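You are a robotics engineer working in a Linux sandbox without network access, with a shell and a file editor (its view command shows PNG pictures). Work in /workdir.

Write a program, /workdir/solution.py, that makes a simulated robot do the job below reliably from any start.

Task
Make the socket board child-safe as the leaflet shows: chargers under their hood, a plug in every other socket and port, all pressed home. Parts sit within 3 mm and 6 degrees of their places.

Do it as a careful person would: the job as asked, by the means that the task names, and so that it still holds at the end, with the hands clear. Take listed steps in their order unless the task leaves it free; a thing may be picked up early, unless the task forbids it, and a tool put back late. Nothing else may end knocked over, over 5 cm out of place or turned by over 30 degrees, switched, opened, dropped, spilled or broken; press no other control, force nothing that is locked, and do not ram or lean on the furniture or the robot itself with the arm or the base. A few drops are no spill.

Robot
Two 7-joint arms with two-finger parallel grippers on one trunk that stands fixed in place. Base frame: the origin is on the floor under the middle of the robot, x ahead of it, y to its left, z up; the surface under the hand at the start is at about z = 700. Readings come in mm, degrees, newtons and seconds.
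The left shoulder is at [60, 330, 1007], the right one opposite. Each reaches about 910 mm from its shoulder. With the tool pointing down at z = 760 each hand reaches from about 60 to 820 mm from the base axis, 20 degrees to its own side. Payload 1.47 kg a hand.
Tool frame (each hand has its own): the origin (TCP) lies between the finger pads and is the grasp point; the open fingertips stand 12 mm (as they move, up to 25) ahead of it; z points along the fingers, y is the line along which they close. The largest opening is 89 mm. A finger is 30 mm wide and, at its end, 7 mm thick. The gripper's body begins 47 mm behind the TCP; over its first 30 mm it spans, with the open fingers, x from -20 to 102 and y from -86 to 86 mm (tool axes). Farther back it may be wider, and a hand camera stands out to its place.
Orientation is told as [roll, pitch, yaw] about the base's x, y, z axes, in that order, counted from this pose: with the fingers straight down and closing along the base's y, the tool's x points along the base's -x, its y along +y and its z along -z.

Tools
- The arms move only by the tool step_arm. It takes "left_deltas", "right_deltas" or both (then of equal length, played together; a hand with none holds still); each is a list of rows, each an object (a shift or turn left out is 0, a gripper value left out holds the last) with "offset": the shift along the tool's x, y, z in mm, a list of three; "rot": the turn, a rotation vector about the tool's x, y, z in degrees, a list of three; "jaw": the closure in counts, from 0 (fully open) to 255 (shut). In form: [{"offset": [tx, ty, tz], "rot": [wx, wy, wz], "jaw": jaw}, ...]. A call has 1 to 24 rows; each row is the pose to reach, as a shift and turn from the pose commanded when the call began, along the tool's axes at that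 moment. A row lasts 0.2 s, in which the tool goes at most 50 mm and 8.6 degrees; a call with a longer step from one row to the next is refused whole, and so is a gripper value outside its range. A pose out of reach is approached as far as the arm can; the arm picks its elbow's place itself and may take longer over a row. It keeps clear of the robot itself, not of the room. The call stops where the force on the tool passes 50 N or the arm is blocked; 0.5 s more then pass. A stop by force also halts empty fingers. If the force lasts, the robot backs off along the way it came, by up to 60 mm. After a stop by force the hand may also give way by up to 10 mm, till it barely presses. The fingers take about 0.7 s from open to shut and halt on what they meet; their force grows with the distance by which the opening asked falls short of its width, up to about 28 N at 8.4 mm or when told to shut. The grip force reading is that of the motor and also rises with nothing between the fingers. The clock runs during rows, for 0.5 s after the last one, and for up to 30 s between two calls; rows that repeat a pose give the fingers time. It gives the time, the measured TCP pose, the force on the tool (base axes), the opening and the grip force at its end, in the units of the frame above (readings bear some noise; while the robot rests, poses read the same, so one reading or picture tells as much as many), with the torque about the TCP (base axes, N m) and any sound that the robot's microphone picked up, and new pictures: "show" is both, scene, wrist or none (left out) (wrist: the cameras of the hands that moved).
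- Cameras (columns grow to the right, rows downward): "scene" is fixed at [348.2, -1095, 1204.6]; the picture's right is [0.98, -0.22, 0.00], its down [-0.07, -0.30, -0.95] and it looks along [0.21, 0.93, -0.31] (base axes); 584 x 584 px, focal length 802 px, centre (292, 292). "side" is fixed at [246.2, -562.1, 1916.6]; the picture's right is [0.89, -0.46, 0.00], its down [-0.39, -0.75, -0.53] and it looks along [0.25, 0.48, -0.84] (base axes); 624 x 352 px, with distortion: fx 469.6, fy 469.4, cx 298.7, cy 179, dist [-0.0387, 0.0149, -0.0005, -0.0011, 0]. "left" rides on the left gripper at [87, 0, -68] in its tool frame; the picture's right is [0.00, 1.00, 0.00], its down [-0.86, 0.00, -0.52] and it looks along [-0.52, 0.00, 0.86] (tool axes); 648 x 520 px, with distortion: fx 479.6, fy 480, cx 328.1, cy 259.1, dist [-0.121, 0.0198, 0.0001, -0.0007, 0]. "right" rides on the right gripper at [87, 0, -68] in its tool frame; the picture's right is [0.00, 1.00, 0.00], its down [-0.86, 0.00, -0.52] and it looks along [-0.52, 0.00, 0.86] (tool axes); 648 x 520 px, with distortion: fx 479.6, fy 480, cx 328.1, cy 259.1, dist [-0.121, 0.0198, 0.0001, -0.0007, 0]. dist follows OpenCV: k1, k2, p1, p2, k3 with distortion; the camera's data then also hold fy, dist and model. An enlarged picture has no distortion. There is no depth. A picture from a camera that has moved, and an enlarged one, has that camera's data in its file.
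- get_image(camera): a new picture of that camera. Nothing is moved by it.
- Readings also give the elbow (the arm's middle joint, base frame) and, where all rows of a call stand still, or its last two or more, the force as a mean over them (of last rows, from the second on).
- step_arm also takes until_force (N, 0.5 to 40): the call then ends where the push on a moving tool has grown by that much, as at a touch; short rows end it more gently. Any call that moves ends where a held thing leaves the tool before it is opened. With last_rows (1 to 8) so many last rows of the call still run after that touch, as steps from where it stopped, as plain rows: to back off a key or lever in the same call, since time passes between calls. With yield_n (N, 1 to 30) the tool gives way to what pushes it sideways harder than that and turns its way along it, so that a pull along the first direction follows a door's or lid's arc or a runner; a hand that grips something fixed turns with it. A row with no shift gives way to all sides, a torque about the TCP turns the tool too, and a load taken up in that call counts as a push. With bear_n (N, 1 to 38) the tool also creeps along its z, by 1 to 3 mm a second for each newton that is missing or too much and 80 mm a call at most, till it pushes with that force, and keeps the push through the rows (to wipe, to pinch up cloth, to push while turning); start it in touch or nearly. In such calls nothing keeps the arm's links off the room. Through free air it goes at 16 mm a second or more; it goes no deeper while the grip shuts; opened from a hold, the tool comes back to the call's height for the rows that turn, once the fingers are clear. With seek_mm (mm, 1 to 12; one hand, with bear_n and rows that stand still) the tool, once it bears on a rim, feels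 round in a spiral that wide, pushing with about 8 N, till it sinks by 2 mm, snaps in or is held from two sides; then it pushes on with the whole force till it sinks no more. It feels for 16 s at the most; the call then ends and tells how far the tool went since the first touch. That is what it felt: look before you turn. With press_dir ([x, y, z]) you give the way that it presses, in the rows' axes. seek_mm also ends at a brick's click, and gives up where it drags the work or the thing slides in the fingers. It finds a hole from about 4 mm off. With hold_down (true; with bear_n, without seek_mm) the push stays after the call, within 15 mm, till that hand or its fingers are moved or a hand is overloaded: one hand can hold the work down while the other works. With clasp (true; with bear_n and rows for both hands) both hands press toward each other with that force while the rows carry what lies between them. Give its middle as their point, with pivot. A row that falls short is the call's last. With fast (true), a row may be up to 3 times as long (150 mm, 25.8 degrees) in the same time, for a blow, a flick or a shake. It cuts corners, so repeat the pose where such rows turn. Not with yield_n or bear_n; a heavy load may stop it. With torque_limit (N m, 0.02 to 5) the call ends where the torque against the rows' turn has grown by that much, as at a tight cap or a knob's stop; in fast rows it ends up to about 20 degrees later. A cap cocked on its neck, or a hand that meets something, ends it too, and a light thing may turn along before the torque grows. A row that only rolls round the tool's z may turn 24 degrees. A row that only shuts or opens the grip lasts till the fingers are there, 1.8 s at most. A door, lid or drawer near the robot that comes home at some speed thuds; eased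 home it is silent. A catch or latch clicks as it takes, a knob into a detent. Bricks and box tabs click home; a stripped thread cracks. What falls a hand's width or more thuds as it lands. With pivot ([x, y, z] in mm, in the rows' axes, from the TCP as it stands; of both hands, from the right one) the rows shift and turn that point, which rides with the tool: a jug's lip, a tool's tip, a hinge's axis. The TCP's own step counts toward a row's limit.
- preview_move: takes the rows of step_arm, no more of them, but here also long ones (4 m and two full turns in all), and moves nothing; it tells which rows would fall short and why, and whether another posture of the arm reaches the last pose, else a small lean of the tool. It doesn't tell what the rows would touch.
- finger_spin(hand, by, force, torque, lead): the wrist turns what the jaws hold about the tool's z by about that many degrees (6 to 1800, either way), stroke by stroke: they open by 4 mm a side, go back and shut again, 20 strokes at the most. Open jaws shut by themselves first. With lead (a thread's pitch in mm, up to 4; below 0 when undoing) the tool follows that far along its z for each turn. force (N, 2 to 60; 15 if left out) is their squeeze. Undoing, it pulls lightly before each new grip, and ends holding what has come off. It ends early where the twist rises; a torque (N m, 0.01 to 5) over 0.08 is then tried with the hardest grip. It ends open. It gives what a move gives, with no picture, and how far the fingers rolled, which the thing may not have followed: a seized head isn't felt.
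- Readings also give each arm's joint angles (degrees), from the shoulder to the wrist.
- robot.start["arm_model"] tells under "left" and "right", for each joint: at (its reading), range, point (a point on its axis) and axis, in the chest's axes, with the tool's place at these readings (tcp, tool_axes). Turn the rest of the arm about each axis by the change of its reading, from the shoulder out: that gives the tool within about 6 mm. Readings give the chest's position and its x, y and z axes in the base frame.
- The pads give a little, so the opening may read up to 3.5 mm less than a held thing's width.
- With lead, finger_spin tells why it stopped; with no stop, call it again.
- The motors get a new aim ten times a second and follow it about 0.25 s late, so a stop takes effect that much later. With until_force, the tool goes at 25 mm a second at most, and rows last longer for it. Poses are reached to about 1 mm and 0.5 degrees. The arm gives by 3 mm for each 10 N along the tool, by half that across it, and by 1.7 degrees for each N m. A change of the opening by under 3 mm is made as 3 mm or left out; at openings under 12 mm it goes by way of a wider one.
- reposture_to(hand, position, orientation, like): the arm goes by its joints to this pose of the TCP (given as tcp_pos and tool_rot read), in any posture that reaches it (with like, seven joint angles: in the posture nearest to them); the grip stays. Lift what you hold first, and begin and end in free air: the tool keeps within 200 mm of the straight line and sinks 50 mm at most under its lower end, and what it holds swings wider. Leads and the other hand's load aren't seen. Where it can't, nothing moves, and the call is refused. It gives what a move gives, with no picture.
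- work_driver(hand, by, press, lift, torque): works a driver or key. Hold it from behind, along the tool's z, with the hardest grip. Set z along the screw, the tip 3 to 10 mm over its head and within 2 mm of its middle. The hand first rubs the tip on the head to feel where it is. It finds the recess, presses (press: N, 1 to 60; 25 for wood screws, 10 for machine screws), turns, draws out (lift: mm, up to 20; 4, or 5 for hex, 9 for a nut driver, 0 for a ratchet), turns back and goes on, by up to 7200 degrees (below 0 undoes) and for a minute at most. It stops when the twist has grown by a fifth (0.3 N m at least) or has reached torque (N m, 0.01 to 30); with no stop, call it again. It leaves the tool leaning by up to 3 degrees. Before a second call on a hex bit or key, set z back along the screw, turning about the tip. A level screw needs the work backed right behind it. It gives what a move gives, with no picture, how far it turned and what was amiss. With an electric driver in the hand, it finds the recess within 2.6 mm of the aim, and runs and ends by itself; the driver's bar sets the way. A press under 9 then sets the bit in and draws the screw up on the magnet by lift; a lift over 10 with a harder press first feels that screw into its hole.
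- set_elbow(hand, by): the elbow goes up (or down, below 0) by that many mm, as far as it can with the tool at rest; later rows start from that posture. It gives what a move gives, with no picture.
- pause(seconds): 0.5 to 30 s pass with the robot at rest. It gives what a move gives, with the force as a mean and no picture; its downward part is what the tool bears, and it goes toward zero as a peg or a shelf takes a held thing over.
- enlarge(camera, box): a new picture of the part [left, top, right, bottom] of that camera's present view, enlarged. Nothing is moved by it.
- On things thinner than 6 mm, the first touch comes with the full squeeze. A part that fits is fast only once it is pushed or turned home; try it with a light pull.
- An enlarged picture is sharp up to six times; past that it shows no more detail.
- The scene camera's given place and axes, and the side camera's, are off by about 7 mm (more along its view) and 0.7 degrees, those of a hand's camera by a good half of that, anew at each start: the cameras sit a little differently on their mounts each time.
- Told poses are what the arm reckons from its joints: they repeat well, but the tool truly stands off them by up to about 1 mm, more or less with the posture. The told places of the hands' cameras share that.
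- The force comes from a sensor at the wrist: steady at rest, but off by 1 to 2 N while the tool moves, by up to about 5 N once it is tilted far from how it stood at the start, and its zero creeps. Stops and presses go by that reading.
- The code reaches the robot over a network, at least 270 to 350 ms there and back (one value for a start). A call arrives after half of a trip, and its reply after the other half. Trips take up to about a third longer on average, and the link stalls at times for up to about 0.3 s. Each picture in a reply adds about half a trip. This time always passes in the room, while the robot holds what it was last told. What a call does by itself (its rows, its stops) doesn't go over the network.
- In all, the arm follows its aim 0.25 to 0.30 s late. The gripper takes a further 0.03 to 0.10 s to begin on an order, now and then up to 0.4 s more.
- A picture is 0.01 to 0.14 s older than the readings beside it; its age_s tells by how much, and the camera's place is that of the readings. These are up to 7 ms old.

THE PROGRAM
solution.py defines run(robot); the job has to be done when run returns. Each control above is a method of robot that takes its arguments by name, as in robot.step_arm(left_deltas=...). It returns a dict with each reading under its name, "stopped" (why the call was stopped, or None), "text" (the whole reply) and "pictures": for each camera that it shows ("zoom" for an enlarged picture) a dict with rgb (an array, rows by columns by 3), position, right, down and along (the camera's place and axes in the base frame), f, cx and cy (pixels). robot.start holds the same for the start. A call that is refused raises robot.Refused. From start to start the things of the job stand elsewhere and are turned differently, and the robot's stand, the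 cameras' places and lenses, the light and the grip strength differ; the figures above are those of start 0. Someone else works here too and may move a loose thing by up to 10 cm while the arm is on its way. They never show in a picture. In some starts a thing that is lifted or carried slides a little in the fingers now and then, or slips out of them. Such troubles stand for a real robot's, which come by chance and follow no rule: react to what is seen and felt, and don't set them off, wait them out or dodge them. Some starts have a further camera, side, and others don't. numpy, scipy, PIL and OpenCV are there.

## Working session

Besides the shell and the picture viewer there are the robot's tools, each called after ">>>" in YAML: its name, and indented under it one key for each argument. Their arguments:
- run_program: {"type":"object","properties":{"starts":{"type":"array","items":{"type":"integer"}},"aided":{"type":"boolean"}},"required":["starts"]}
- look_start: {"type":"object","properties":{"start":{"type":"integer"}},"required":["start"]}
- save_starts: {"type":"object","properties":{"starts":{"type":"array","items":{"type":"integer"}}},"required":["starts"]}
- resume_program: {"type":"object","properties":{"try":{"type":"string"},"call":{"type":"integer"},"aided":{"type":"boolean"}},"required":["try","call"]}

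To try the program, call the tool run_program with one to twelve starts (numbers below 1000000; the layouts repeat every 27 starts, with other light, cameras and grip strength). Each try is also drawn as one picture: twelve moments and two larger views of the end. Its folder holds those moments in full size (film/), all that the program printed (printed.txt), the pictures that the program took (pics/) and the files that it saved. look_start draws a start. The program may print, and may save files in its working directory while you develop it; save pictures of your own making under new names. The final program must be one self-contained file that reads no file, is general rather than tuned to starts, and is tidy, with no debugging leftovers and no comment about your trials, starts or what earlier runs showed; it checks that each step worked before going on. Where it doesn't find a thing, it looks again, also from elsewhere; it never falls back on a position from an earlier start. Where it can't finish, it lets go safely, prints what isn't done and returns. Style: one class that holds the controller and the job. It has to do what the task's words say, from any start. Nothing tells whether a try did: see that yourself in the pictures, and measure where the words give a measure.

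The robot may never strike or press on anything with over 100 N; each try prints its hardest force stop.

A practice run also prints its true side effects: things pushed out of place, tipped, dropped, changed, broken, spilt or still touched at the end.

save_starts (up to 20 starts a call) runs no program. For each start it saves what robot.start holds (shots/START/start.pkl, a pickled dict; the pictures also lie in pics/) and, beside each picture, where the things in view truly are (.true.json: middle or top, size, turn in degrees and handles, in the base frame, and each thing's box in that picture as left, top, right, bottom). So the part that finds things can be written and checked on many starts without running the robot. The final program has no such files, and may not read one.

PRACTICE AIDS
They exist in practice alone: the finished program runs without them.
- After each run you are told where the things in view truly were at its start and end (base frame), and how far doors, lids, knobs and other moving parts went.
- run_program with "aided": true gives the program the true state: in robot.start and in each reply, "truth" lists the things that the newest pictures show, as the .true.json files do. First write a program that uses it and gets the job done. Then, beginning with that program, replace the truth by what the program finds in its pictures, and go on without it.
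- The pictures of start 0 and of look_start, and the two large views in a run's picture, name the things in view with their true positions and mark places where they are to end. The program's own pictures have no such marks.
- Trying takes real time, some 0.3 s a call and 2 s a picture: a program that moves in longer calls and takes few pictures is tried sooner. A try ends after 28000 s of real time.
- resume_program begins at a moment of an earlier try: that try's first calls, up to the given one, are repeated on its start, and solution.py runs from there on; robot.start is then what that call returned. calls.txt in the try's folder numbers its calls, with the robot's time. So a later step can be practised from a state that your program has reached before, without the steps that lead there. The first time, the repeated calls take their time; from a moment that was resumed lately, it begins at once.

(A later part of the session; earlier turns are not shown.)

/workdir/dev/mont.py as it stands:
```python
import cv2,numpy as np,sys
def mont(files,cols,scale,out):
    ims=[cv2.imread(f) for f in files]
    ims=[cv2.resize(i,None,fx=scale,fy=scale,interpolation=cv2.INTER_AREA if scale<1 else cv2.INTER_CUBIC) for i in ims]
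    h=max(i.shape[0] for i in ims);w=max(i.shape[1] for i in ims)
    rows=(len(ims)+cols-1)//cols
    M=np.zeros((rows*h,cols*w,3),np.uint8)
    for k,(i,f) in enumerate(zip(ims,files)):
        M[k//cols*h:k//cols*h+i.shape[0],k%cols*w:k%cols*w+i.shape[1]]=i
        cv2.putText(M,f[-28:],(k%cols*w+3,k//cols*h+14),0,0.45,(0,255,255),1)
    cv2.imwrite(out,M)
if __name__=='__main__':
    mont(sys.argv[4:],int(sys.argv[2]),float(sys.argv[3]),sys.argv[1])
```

View /workdir/dev/m1.png

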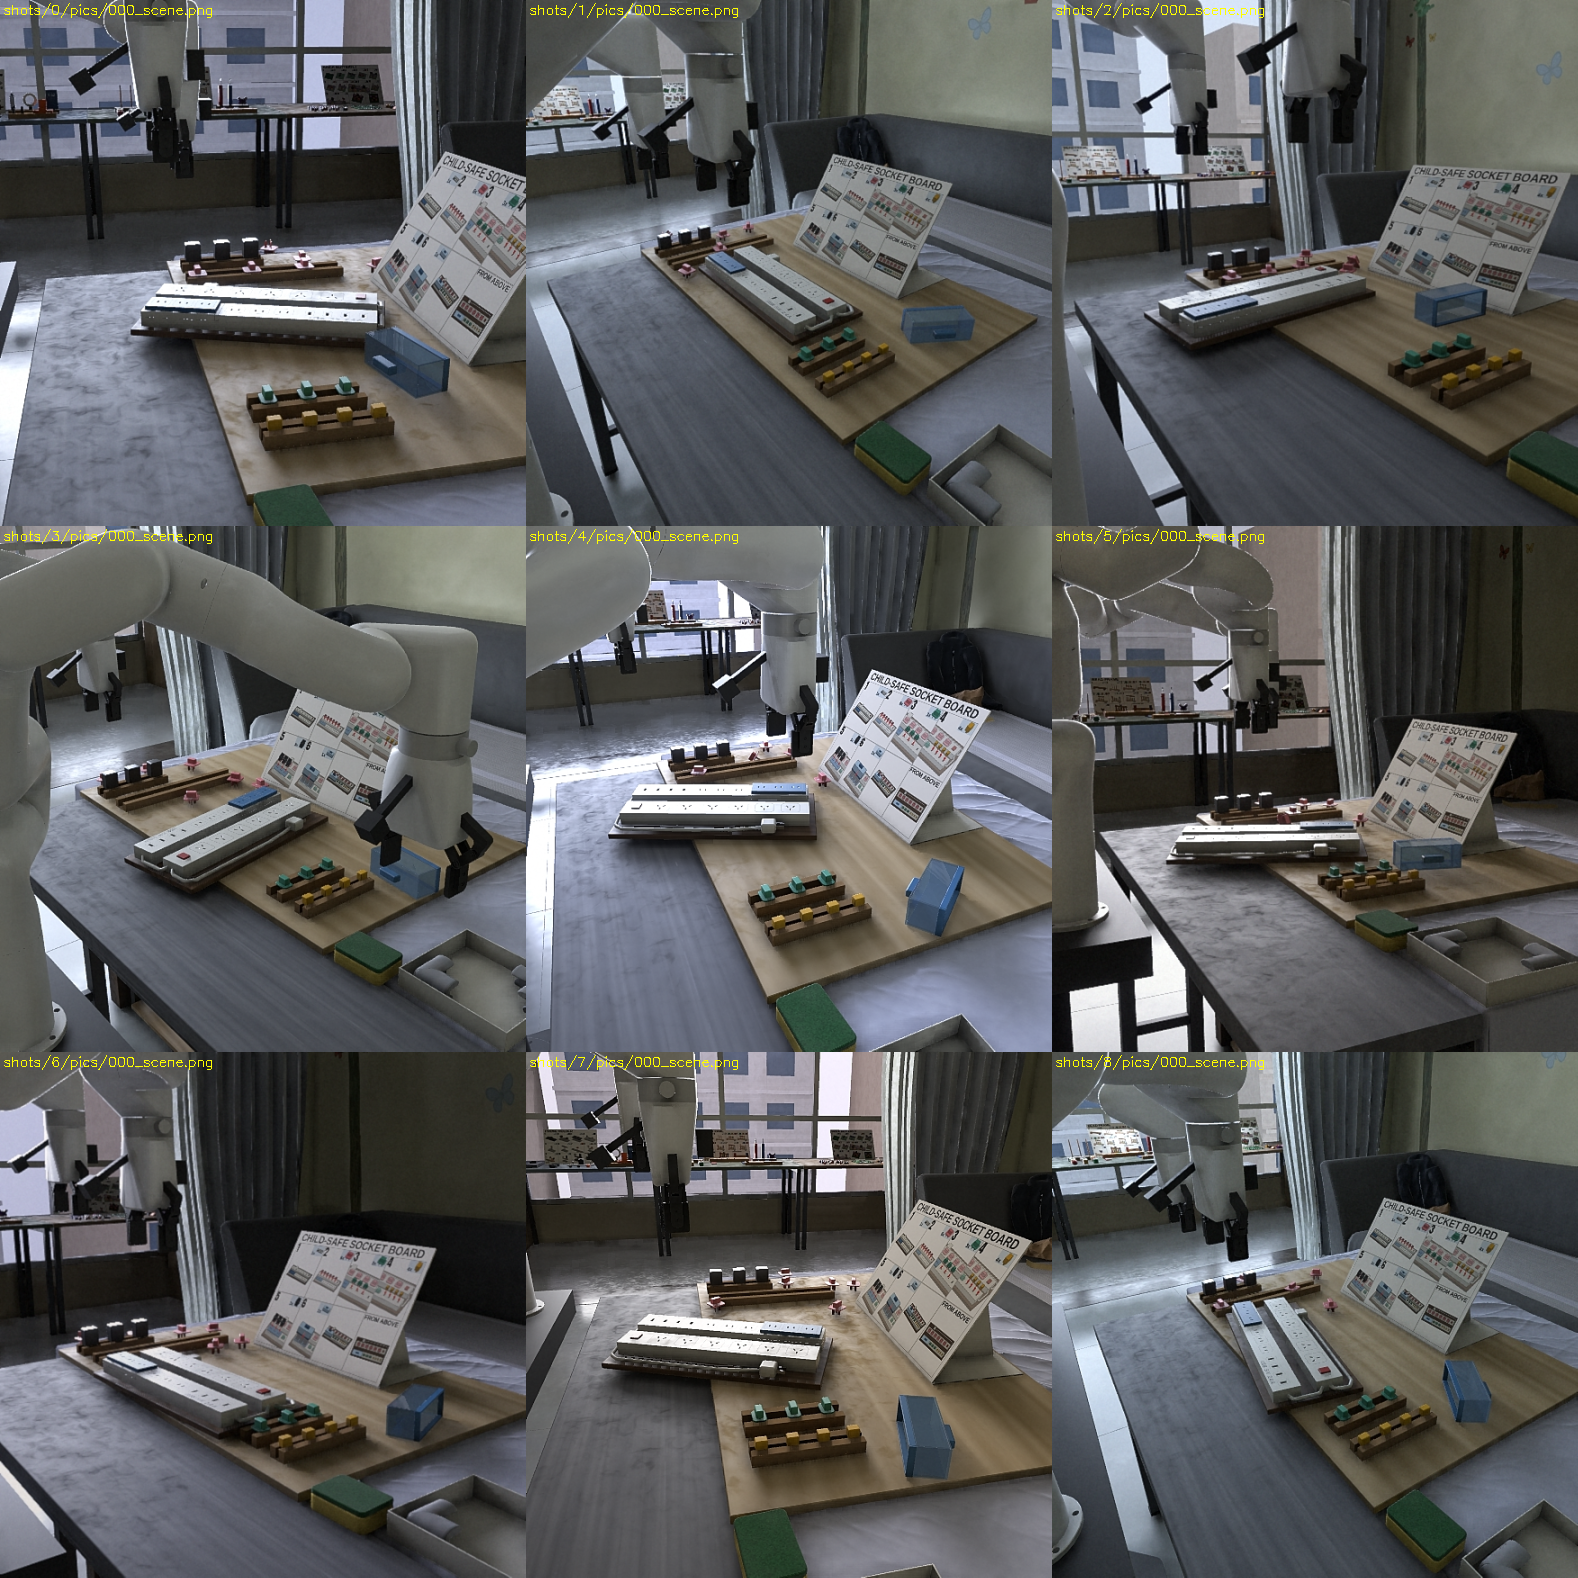

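```bash
cd /workdir; cat > dev/base.py <<'E'
import numpy as np, cv2, pickle, time
from scipy.spatial.transform import Rotation as Rot
R0=np.diag([-1.,1,-1])
def rpy2R(r): return Rot.from_euler('xyz',r,degrees=True).as_matrix()@R0
def R2rpy(R): return Rot.from_matrix(R@R0).as_euler('xyz',degrees=True)
class B:
    def __init__(s,robot):
        s.r=robot; s.last=robot.start; s.cmd={}
        for h in ('left','right'):
            s.cmd[h]=s.pose(h)
    def pose(s,h):
        return np.array(s.last[h+'_tcp_pos'],float), rpy2R(s.last[h+'_tool_rot'])
    def move(s,h,p,R=None,jaw=None,step=45,rstep=8,**kw):
        p=np.array(p,float)
        p0,Rr=s.cmd[h]
        if R is None: R=Rr
        rv=Rot.from_matrix(Rr.T@R).as_rotvec(degrees=True)
        n=int(max(1,np.ceil(np.linalg.norm(p-p0)/step),np.ceil(np.linalg.norm(rv)/rstep)))
        k=0
        while k<n:
            m=min(24,n-k)
            pa=p0+(p-p0)*k/n; Ra=Rr@Rot.from_rotvec(rv*k/n,degrees=True).as_matrix()
            rows=[]
            for i in range(1,m+1):
                row={'offset':(Ra.T@((p-p0)*i/n)).tolist(),'rot':(rv*i/n).tolist()}
                if jaw is not None: row['jaw']=int(jaw)
                rows.append(row)
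            k+=m
            s.last=s.r.step_arm(**{h+'_deltas':rows},**kw)
            if s.last['stopped']:
                print('STOP',s.last['stopped']); s.cmd[h]=s.pose(h); return s.last
        s.cmd[h]=(p,R)
        return s.last
    def save(s,name,pic):
        cv2.imwrite(name+'.png',pic['rgb'][:,:,::-1])
        pickle.dump(pic,open(name+'.pkl','wb'))
E
cat dev/base.py > solution.py; cat >> solution.py <<'E'
def run(robot):
    b=B(robot)
    print([m for m in dir(robot) if not m.startswith('_')])
    b.move('left',[450,330,1000],rpy2R([0,0,0]))
    r=b.move('right',[620,-20,960],rpy2R([0,-25,0]),show='wrist')
    print(r['text'])
    b.save('leaf',r['pictures']['right'])
    for i,box in enumerate([[100,0,550,360],[150,50,330,200],[320,50,500,200],[150,180,330,330],[320,180,500,330]]):
        z=robot.enlarge(camera='right',box=box)
        print(z['text'], {k:(v if k!='rgb' else v.shape) for k,v in z['pictures']['zoom'].items()})
        b.save('leafz%d'%i,z['pictures']['zoom'])
E
```

```text
(no output)
```

>>> run_program:
  starts: [0]
  aided: true

```text
start 0: the program ran to its end; ended at 7 s after 7 calls; force stops 0; side effects: none; picture: runs/003_start0/film.png
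truly, at the start (base frame, mm): socket board middle [619.0, 78.0, 739.0], turned -22.0 degrees; wall charger middle [536.0, 405.0, 747.0], turned -90.0 degrees; wall charger middle [600.0, 405.0, 747.0], turned -90.0 degrees; wall charger middle [664.0, 405.0, 747.0], turned -90.0 degrees; three-pin safety plug middle [533.0, 308.0, 735.0], turned -90.0 degrees; three-pin safety plug middle [736.0, 525.0, 717.0], turned 144.0 degrees; three-pin safety plug middle [647.0, 308.0, 735.0], turned -90.0 degrees; three-pin safety plug middle [774.0, 372.0, 732.0], turned -93.0 degrees; three-pin safety plug middle [761.0, 308.0, 735.0], turned -90.0 degrees; three-pin safety plug middle [917.0, 287.0, 732.0], turned -160.0 degrees; two-pin safety plug middle [550.0, -245.0, 735.0], turned -90.0 degrees; two-pin safety plug middle [605.0, -245.0, 735.0], turned -90.0 degrees; two-pin safety plug middle [660.0, -245.0, 735.0], turned -90.0 degrees; port plug middle [541.0, -320.0, 738.0], turned -90.0 degrees; port plug middle [587.0, -320.0, 738.0], turned -90.0 degrees; port plug middle [633.0, -320.0, 738.0], turned -90.0 degrees
truly, at the end (base frame, mm): socket board middle [619.0, 78.0, 739.0], turned -22.0 degrees; wall charger middle [536.0, 405.0, 747.0], turned -90.0 degrees; wall charger middle [600.0, 405.0, 747.0], turned -90.0 degrees; wall charger middle [664.0, 405.0, 747.0], turned -90.0 degrees; three-pin safety plug middle [533.0, 308.0, 735.0], turned -90.0 degrees; three-pin safety plug middle [736.0, 525.0, 717.0], turned 144.0 degrees; three-pin safety plug middle [647.0, 308.0, 735.0], turned -90.0 degrees; three-pin safety plug middle [774.0, 372.0, 732.0], turned -93.0 degrees; three-pin safety plug middle [761.0, 308.0, 735.0], turned -90.0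 degrees; three-pin safety plug middle [917.0, 287.0, 732.0], turned -160.0 degrees; two-pin safety plug middle [550.0, -245.0, 735.0], turned -90.0 degrees; two-pin safety plug middle [605.0, -245.0, 735.0], turned -90.0 degrees; two-pin safety plug middle [660.0, -245.0, 735.0], turned -90.0 degrees; port plug middle [541.0, -320.0, 738.0], turned -90.0 degrees; port plug middle [587.0, -320.0, 738.0], turned -90.0 degrees; port plug middle [633.0, -320.0, 738.0], turned -90.0 degrees
['Refused', 'start']
time_s: 3.6
left_tcp_pos: [450.3, 329.7, 999.6]
left_tool_rot: [0.0, -0.1, 0.0]
left_wrist_force: [-0.7, -0.1, -0.4]
left_ft_torque: [0.01, -0.11, 0.0]
left_finger_gap: 88.8
left_grasp_force: 0.0
left_joint angles: [19.3, -17.3, -17.3, 128.4, -5.5, 68.2, -175.2]
left_elbow: [27.9, 357.8, 1302.0]
right_tcp_pos: [621.2, -20.5, 961.0]
right_tool_rot: [-0.2, -24.9, -0.3]
right_wrist_force: [0.5, -1.4, 0.3]
right_ft_torque: [0.2, 0.07, 0.09]
right_finger_gap: 88.8
right_grasp_force: 0.0
right_joint angles: [77.2, 29.2, -52.9, 100.7, 15.0, 39.7, -157.0]
right_elbow: [138.9, -173.0, 1247.0]
right joints allow a turn about the tool's z of: [360.0, -30.0]
chest position: [-0.0, -0.3, 1007.1]
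chest axes: [[1.0, 0.0, 0.0], [0.0, 1.0, 0.0001], [0.0, -0.0001, 1.0]]
1.35 times; it has an f, cx and cy of its own {'position': array([513.6, -19.4, 984. ]), 'right': array([ 2.3e-03,  1.0e+00, -9.0e-04]), 'down': array([ 5.567e-01, -6.000e-04,  8.307e-01]), 'along': array([ 0.8307, -0.0024, -0.5567]), 'f': 646.5, 'cx': 328.1, 'cy': 376.0, 'age_s': 0.031, 'rgb': (520, 648, 3)}
3.28 times; it has an f, cx and cy of its own {'position': array([513.6, -19.2, 984. ]), 'right': array([ 2.6e-03,  1.0e+00, -5.0e-04]), 'down': array([ 0.5569, -0.0011,  0.8306]), 'along': array([ 0.8306, -0.0025, -0.5569]), 'f': 1572.8, 'cx': 624.7, 'cy': 713.7, 'age_s': 0.015, 'rgb': (520, 648, 3)}
3.28 times; it has an f, cx and cy of its own {'position': array([513.6, -19.2, 984. ]), 'right': array([ 2.7e-03,  1.0e+00, -6.0e-04]), 'down': array([ 0.5569, -0.0011,  0.8306]), 'along': array([ 0.8306, -0.0026, -0.5569]), 'f': 1572.8, 'cx': 43.6, 'cy': 713.7, 'age_s': 0.032, 'rgb': (520, 648, 3)}
3.40 times; it has an f, cx and cy of its own {'position': array([513.6, -19.3, 984. ]), 'right': array([ 2.8e-03,  1.0e+00, -6.0e-04]), 'down': array([ 0.5569, -0.0011,  0.8306]), 'along': array([ 0.8306, -0.0026, -0.5569]), 'f': 1630.5, 'cx': 629.5, 'cy': 274.0, 'age_s': 0.04, 'rgb': (520, 648, 3)}
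3.40 times; it has an f, cx and cy of its own {'position': array([513.6, -19.3, 984. ]), 'right': array([ 2.7e-03,  1.0e+00, -6.0e-04]), 'down': array([ 0.5569, -0.0011,  0.8306]), 'along': array([ 0.8306, -0.0026, -0.5569]), 'f': 1630.5, 'cx': 39.6, 'cy': 274.0, 'age_s': 0.034, 'rgb': (520, 648, 3)}
```

```bash
cd /workdir; ls runs/003_start0 runs/003_start0/*/; cat runs/003_start0/calls.txt; python3 dev/mont.py dev/m1.png 2 1 runs/003_start0/leaf*.png
```

```text
runs/003_start0:
calls.txt
film
film.png
leaf.pkl
leaf.png
leafz0.pkl
leafz0.png
leafz1.pkl
leafz1.png
leafz2.pkl
leafz2.png
leafz3.pkl
leafz3.png
leafz4.pkl
leafz4.png
pics
printed.txt
solution.py

runs/003_start0/film/:
00_0s.png
01_0s.png
02_0s.png
03_5s.png
04_5s.png
05_5s.png
06_5s.png
07_5s.png
08_5s.png
09_7s.png
10_7s.png
11_7s.png

runs/003_start0/pics/:
000_left.json
000_left.png
000_right.json
000_right.png
000_scene.json
000_scene.png
000_side.json
000_side.png
002_right.json
002_right.png
003_zoom.json
003_zoom.png
004_zoom.json
004_zoom.png
005_zoom.json
005_zoom.png
007_zoom.json
007_zoom.png
008_zoom.json
008_zoom.png
1 1.6 s step_arm
2 3.6 s step_arm
3 4.2 s enlarge
4 4.8 s enlarge
5 5.3 s enlarge
6 5.8 s enlarge
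7 6.3 s enlarge
```

View /workdir/dev/m1.png

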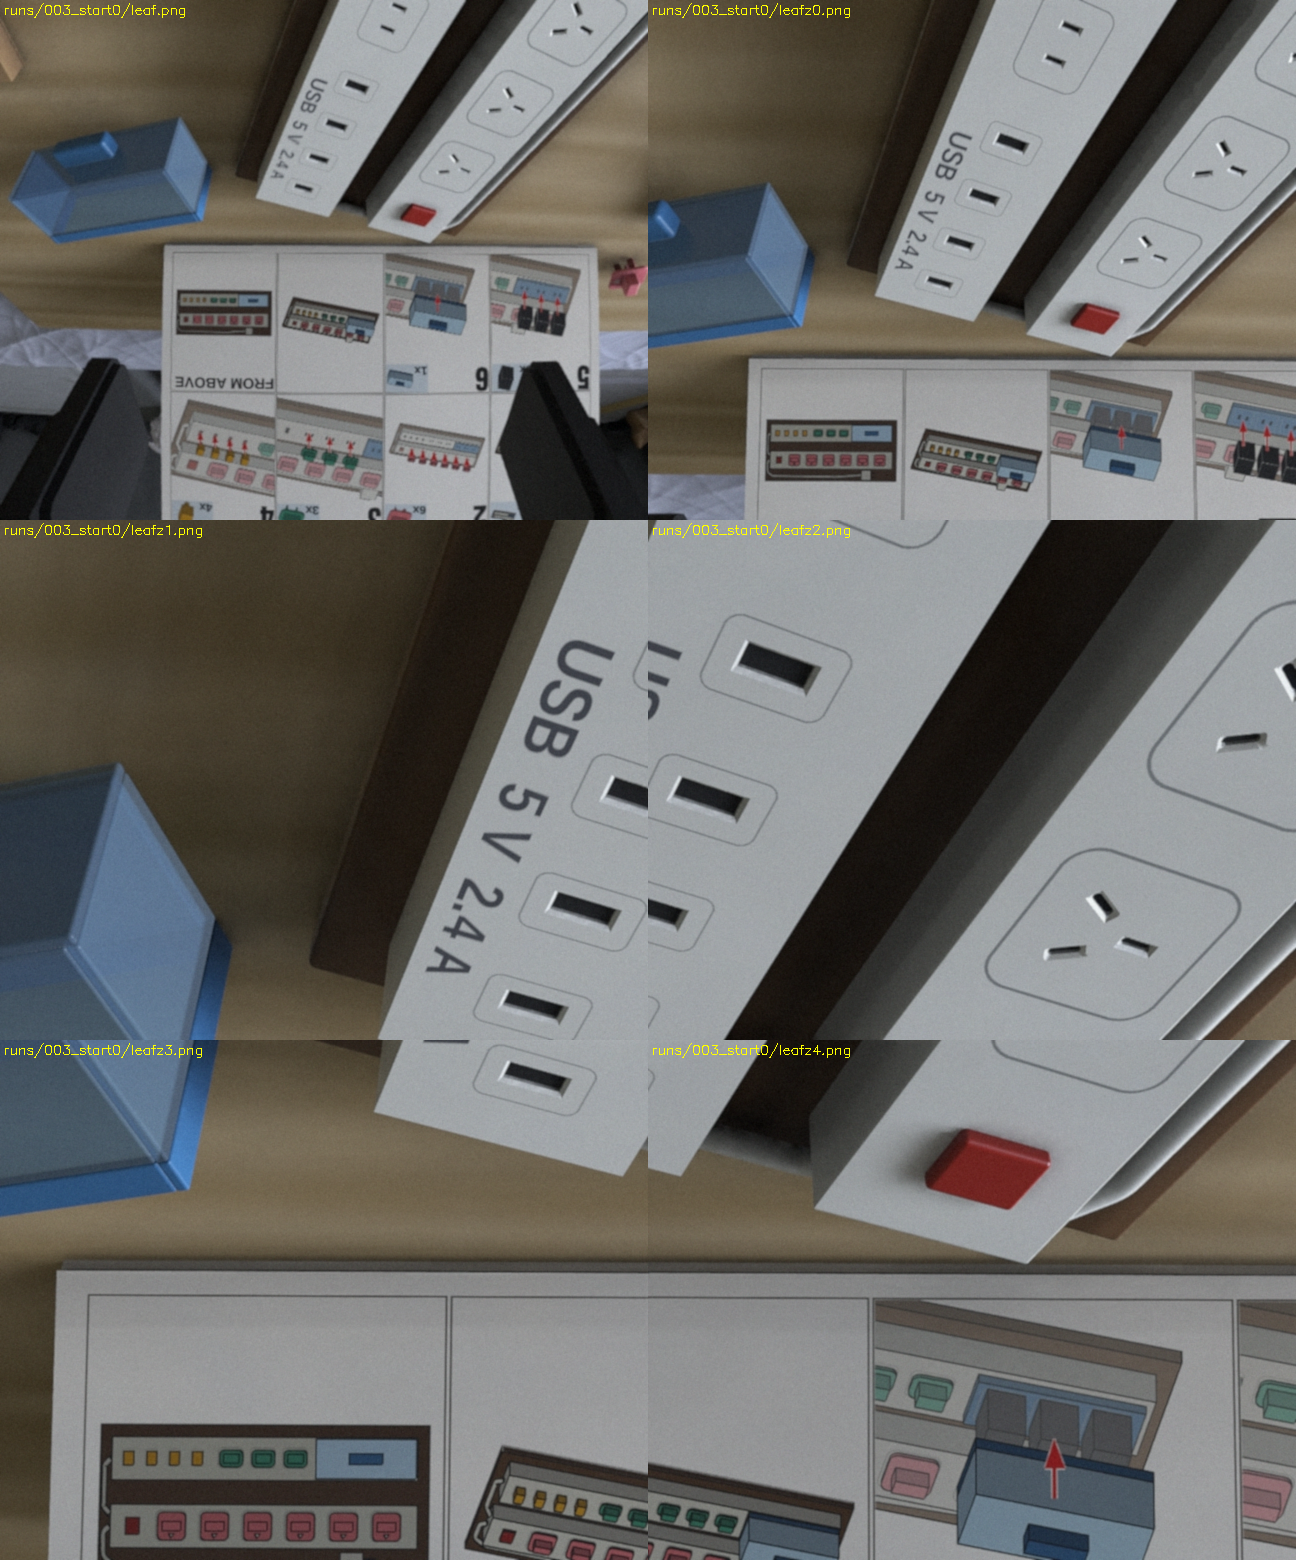

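```bash
cd /workdir; cat dev/base.py > solution.py; cat >> solution.py <<'E'
def proj(pic,P):
    P=np.atleast_2d(P)-pic['position']
    x=P@pic['right']/(P@pic['along']);y=P@pic['down']/(P@pic['along'])
    if 'dist' in pic:
        k1,k2=pic['dist'][:2]; r2=x*x+y*y; d=1+k1*r2+k2*r2*r2; x=x*d;y=y*d
    return np.c_[pic['f']*x+pic['cx'],pic.get('fy',pic['f'])*y+pic['cy']]
def run(robot):
    b=B(robot)
    b.move('left',[450,330,1000],rpy2R([0,0,0]))
    r=b.move('right',[620,-20,1080],rpy2R([0,-35,0]),show='wrist')
    b.save('leaf',r['pictures']['right'])
    for i,box in enumerate([[170,170,490,440],[180,290,330,410],[320,290,470,410],[180,190,330,310],[320,190,470,310]]):
        z=robot.enlarge(camera='right',box=box)
        b.save('leafz%d'%i,z['pictures']['zoom'])
    def zoomat(h,pic,P,name,half=54):
        u,v=proj(pic,P)[0]
        print(name,u,v)
        try:
            z=robot.enlarge(camera=h,box=[int(u-half),int(v-half*.8),int(u+half),int(v+half*.8)])
            b.save(name,z['pictures']['zoom'])
        except robot.Refused as e: print(e)
    r=b.move('right',[620,-250,900],rpy2R([0,0,0]),show='wrist')
    b.save('racks',r['pictures']['right'])
    zoomat('right',r['pictures']['right'],[605,-245,735],'two')
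    zoomat('right',r['pictures']['right'],[587,-320,738],'port')
    r=b.move('right',[740,-200,900],rpy2R([0,0,0]),show='wrist')
    b.save('hood',r['pictures']['right'])
    r=b.move('left',[700,420,880],rpy2R([0,0,0]),show='wrist')
    b.save('lracks',r['pictures']['left'])
    for i,P in enumerate([[736,525,717],[774,372,732],[761,308,735],[664,405,747]]):
        zoomat('left',r['pictures']['left'],P,'three%d'%i,70)
    print(r['truth'])
E
```

```text
(no output)
```

>>> run_program:
  starts: [0]
  aided: true

```text
start 0: the program ran to its end; ended at 18 s after 16 calls; force stops 0; side effects: none; picture: runs/004_start0/film.png
truly, at the start (base frame, mm): socket board middle [619.0, 78.0, 739.0], turned -22.0 degrees; wall charger middle [536.0, 405.0, 747.0], turned -90.0 degrees; wall charger middle [600.0, 405.0, 747.0], turned -90.0 degrees; wall charger middle [664.0, 405.0, 747.0], turned -90.0 degrees; three-pin safety plug middle [533.0, 308.0, 735.0], turned -90.0 degrees; three-pin safety plug middle [736.0, 525.0, 717.0], turned 144.0 degrees; three-pin safety plug middle [647.0, 308.0, 735.0], turned -90.0 degrees; three-pin safety plug middle [774.0, 372.0, 732.0], turned -93.0 degrees; three-pin safety plug middle [761.0, 308.0, 735.0], turned -90.0 degrees; three-pin safety plug middle [917.0, 287.0, 732.0], turned -160.0 degrees; two-pin safety plug middle [550.0, -245.0, 735.0], turned -90.0 degrees; two-pin safety plug middle [605.0, -245.0, 735.0], turned -90.0 degrees; two-pin safety plug middle [660.0, -245.0, 735.0], turned -90.0 degrees; port plug middle [541.0, -320.0, 738.0], turned -90.0 degrees; port plug middle [587.0, -320.0, 738.0], turned -90.0 degrees; port plug middle [633.0, -320.0, 738.0], turned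 -90.0 degrees
truly, at the end (base frame, mm): socket board middle [619.0, 78.0, 739.0], turned -22.0 degrees; wall charger middle [536.0, 405.0, 747.0], turned -90.0 degrees; wall charger middle [600.0, 405.0, 747.0], turned -90.0 degrees; wall charger middle [664.0, 405.0, 747.0], turned -90.0 degrees; three-pin safety plug middle [533.0, 308.0, 735.0], turned -90.0 degrees; three-pin safety plug middle [736.0, 525.0, 717.0], turned 144.0 degrees; three-pin safety plug middle [647.0, 308.0, 735.0], turned -90.0 degrees; three-pin safety plug middle [774.0, 372.0, 732.0], turned -93.0 degrees; three-pin safety plug middle [761.0, 308.0, 735.0], turned -90.0 degrees; three-pin safety plug middle [917.0, 287.0, 732.0], turned -160.0 degrees; two-pin safety plug middle [550.0, -245.0, 735.0], turned -90.0 degrees; two-pin safety plug middle [605.0, -245.0, 735.0], turned -90.0 degrees; two-pin safety plug middle [660.0, -245.0, 735.0], turned -90.0 degrees; port plug middle [541.0, -320.0, 738.0], turned -90.0 degrees; port plug middle [587.0, -320.0, 738.0], turned -90.0 degrees; port plug middle [633.0, -320.0, 738.0], turned -90.0 degrees
 231.98136853058284
three1 241.50378125485219 304.07659452537075
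three2 124.05365336600804 287.4943955610409
three3 290.701659016684 112.8031681210407
[{'name': 'socket board', 'centre': [619.0, 78.0, 739.0], 'size': [430.0, 200.0, 50.0], 'yaw': -22.0, 'tilt': 0, 'foot_top_z': [712.0, 766.0]}, {'name': 'wall charger', 'centre': [536.0, 405.0, 747.0], 'size': [28.0, 34.0, 56.0], 'yaw': -90.0, 'tilt': 0, 'foot_top_z': [719.0, 775.0]}, {'name': 'wall charger', 'centre': [600.0, 405.0, 747.0], 'size': [28.0, 34.0, 56.0], 'yaw': -90.0, 'tilt': 0, 'foot_top_z': [719.0, 775.0]}, {'name': 'wall charger', 'centre': [664.0, 405.0, 747.0], 'size': [28.0, 34.0, 56.0], 'yaw': -90.0, 'tilt': 0, 'foot_top_z': [719.0, 775.0]}, {'name': 'three-pin safety plug', 'centre': [533.0, 308.0, 735.0], 'size': [36.0, 36.0, 34.0], 'yaw': -90.0, 'tilt': 0, 'foot_top_z': [718.0, 752.0]}, {'name': 'three-pin safety plug', 'centre': [736.0, 525.0, 717.0], 'size': [36.0, 36.0, 34.0], 'yaw': 144.0, 'tilt': 180, 'foot_top_z': [700.0, 734.0]}, {'name': 'three-pin safety plug', 'centre': [647.0, 308.0, 735.0], 'size': [36.0, 36.0, 34.0], 'yaw': -90.0, 'tilt': 0, 'foot_top_z': [718.0, 752.0]}, {'name': 'three-pin safety plug', 'centre': [774.0, 372.0, 732.0], 'size': [36.0, 36.0, 34.0], 'yaw': -93.0, 'tilt': 0, 'foot_top_z': [715.0, 749.0]}, {'name': 'three-pin safety plug', 'centre': [761.0, 308.0, 735.0], 'size': [36.0, 36.0, 34.0], 'yaw': -90.0, 'tilt': 0, 'foot_top_z': [718.0, 752.0]}, {'name': 'three-pin safety plug', 'centre': [917.0, 287.0, 732.0], 'size': [36.0, 36.0, 34.0], 'yaw': -160.0, 'tilt': 0, 'foot_top_z': [715.0, 749.0]}, {'name': 'two-pin safety plug', 'centre': [550.0, -245.0, 735.0], 'size': [30.0, 22.0, 33.0], 'yaw': -90.0, 'tilt': 0, 'foot_top_z': [719.0, 752.0]}, {'name': 'two-pin safety plug', 'centre': [605.0, -245.0, 735.0], 'size': [30.0, 22.0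, 33.0], 'yaw': -90.0, 'tilt': 0, 'foot_top_z': [719.0, 752.0]}, {'name': 'two-pin safety plug', 'centre': [660.0, -245.0, 735.0], 'size': [30.0, 22.0, 33.0], 'yaw': -90.0, 'tilt': 0, 'foot_top_z': [719.0, 752.0]}, {'name': 'port plug', 'centre': [541.0, -320.0, 738.0], 'size': [13.0, 18.0, 24.0], 'yaw': -90.0, 'tilt': 0, 'foot_top_z': [726.0, 750.0]}, {'name': 'port plug', 'centre': [587.0, -320.0, 738.0], 'size': [13.0, 18.0, 24.0], 'yaw': -90.0, 'tilt': 0, 'foot_top_z': [726.0, 750.0]}, {'name': 'port plug', 'centre': [633.0, -320.0, 738.0], 'size': [13.0, 18.0, 24.0], 'yaw': -90.0, 'tilt': 0, 'foot_top_z': [726.0, 750.0]}]
```

```bash
cd /workdir; R=runs/004_start0; python3 - <<'E'
import cv2,numpy as np
R='runs/004_start0/'
a=[cv2.imread(R+'leafz%d.png'%i)[::-1,::-1] for i in range(5)]
cv2.imwrite('dev/m1.png',np.vstack([np.hstack([a[2],a[1]]),np.hstack([a[4],a[3]])]))
E
python3 dev/mont.py dev/m2.png 3 1 $R/racks.png $R/two.png $R/port.png $R/hood.png $R/lracks.png $R/three?.png
```

```text
(no output)
```

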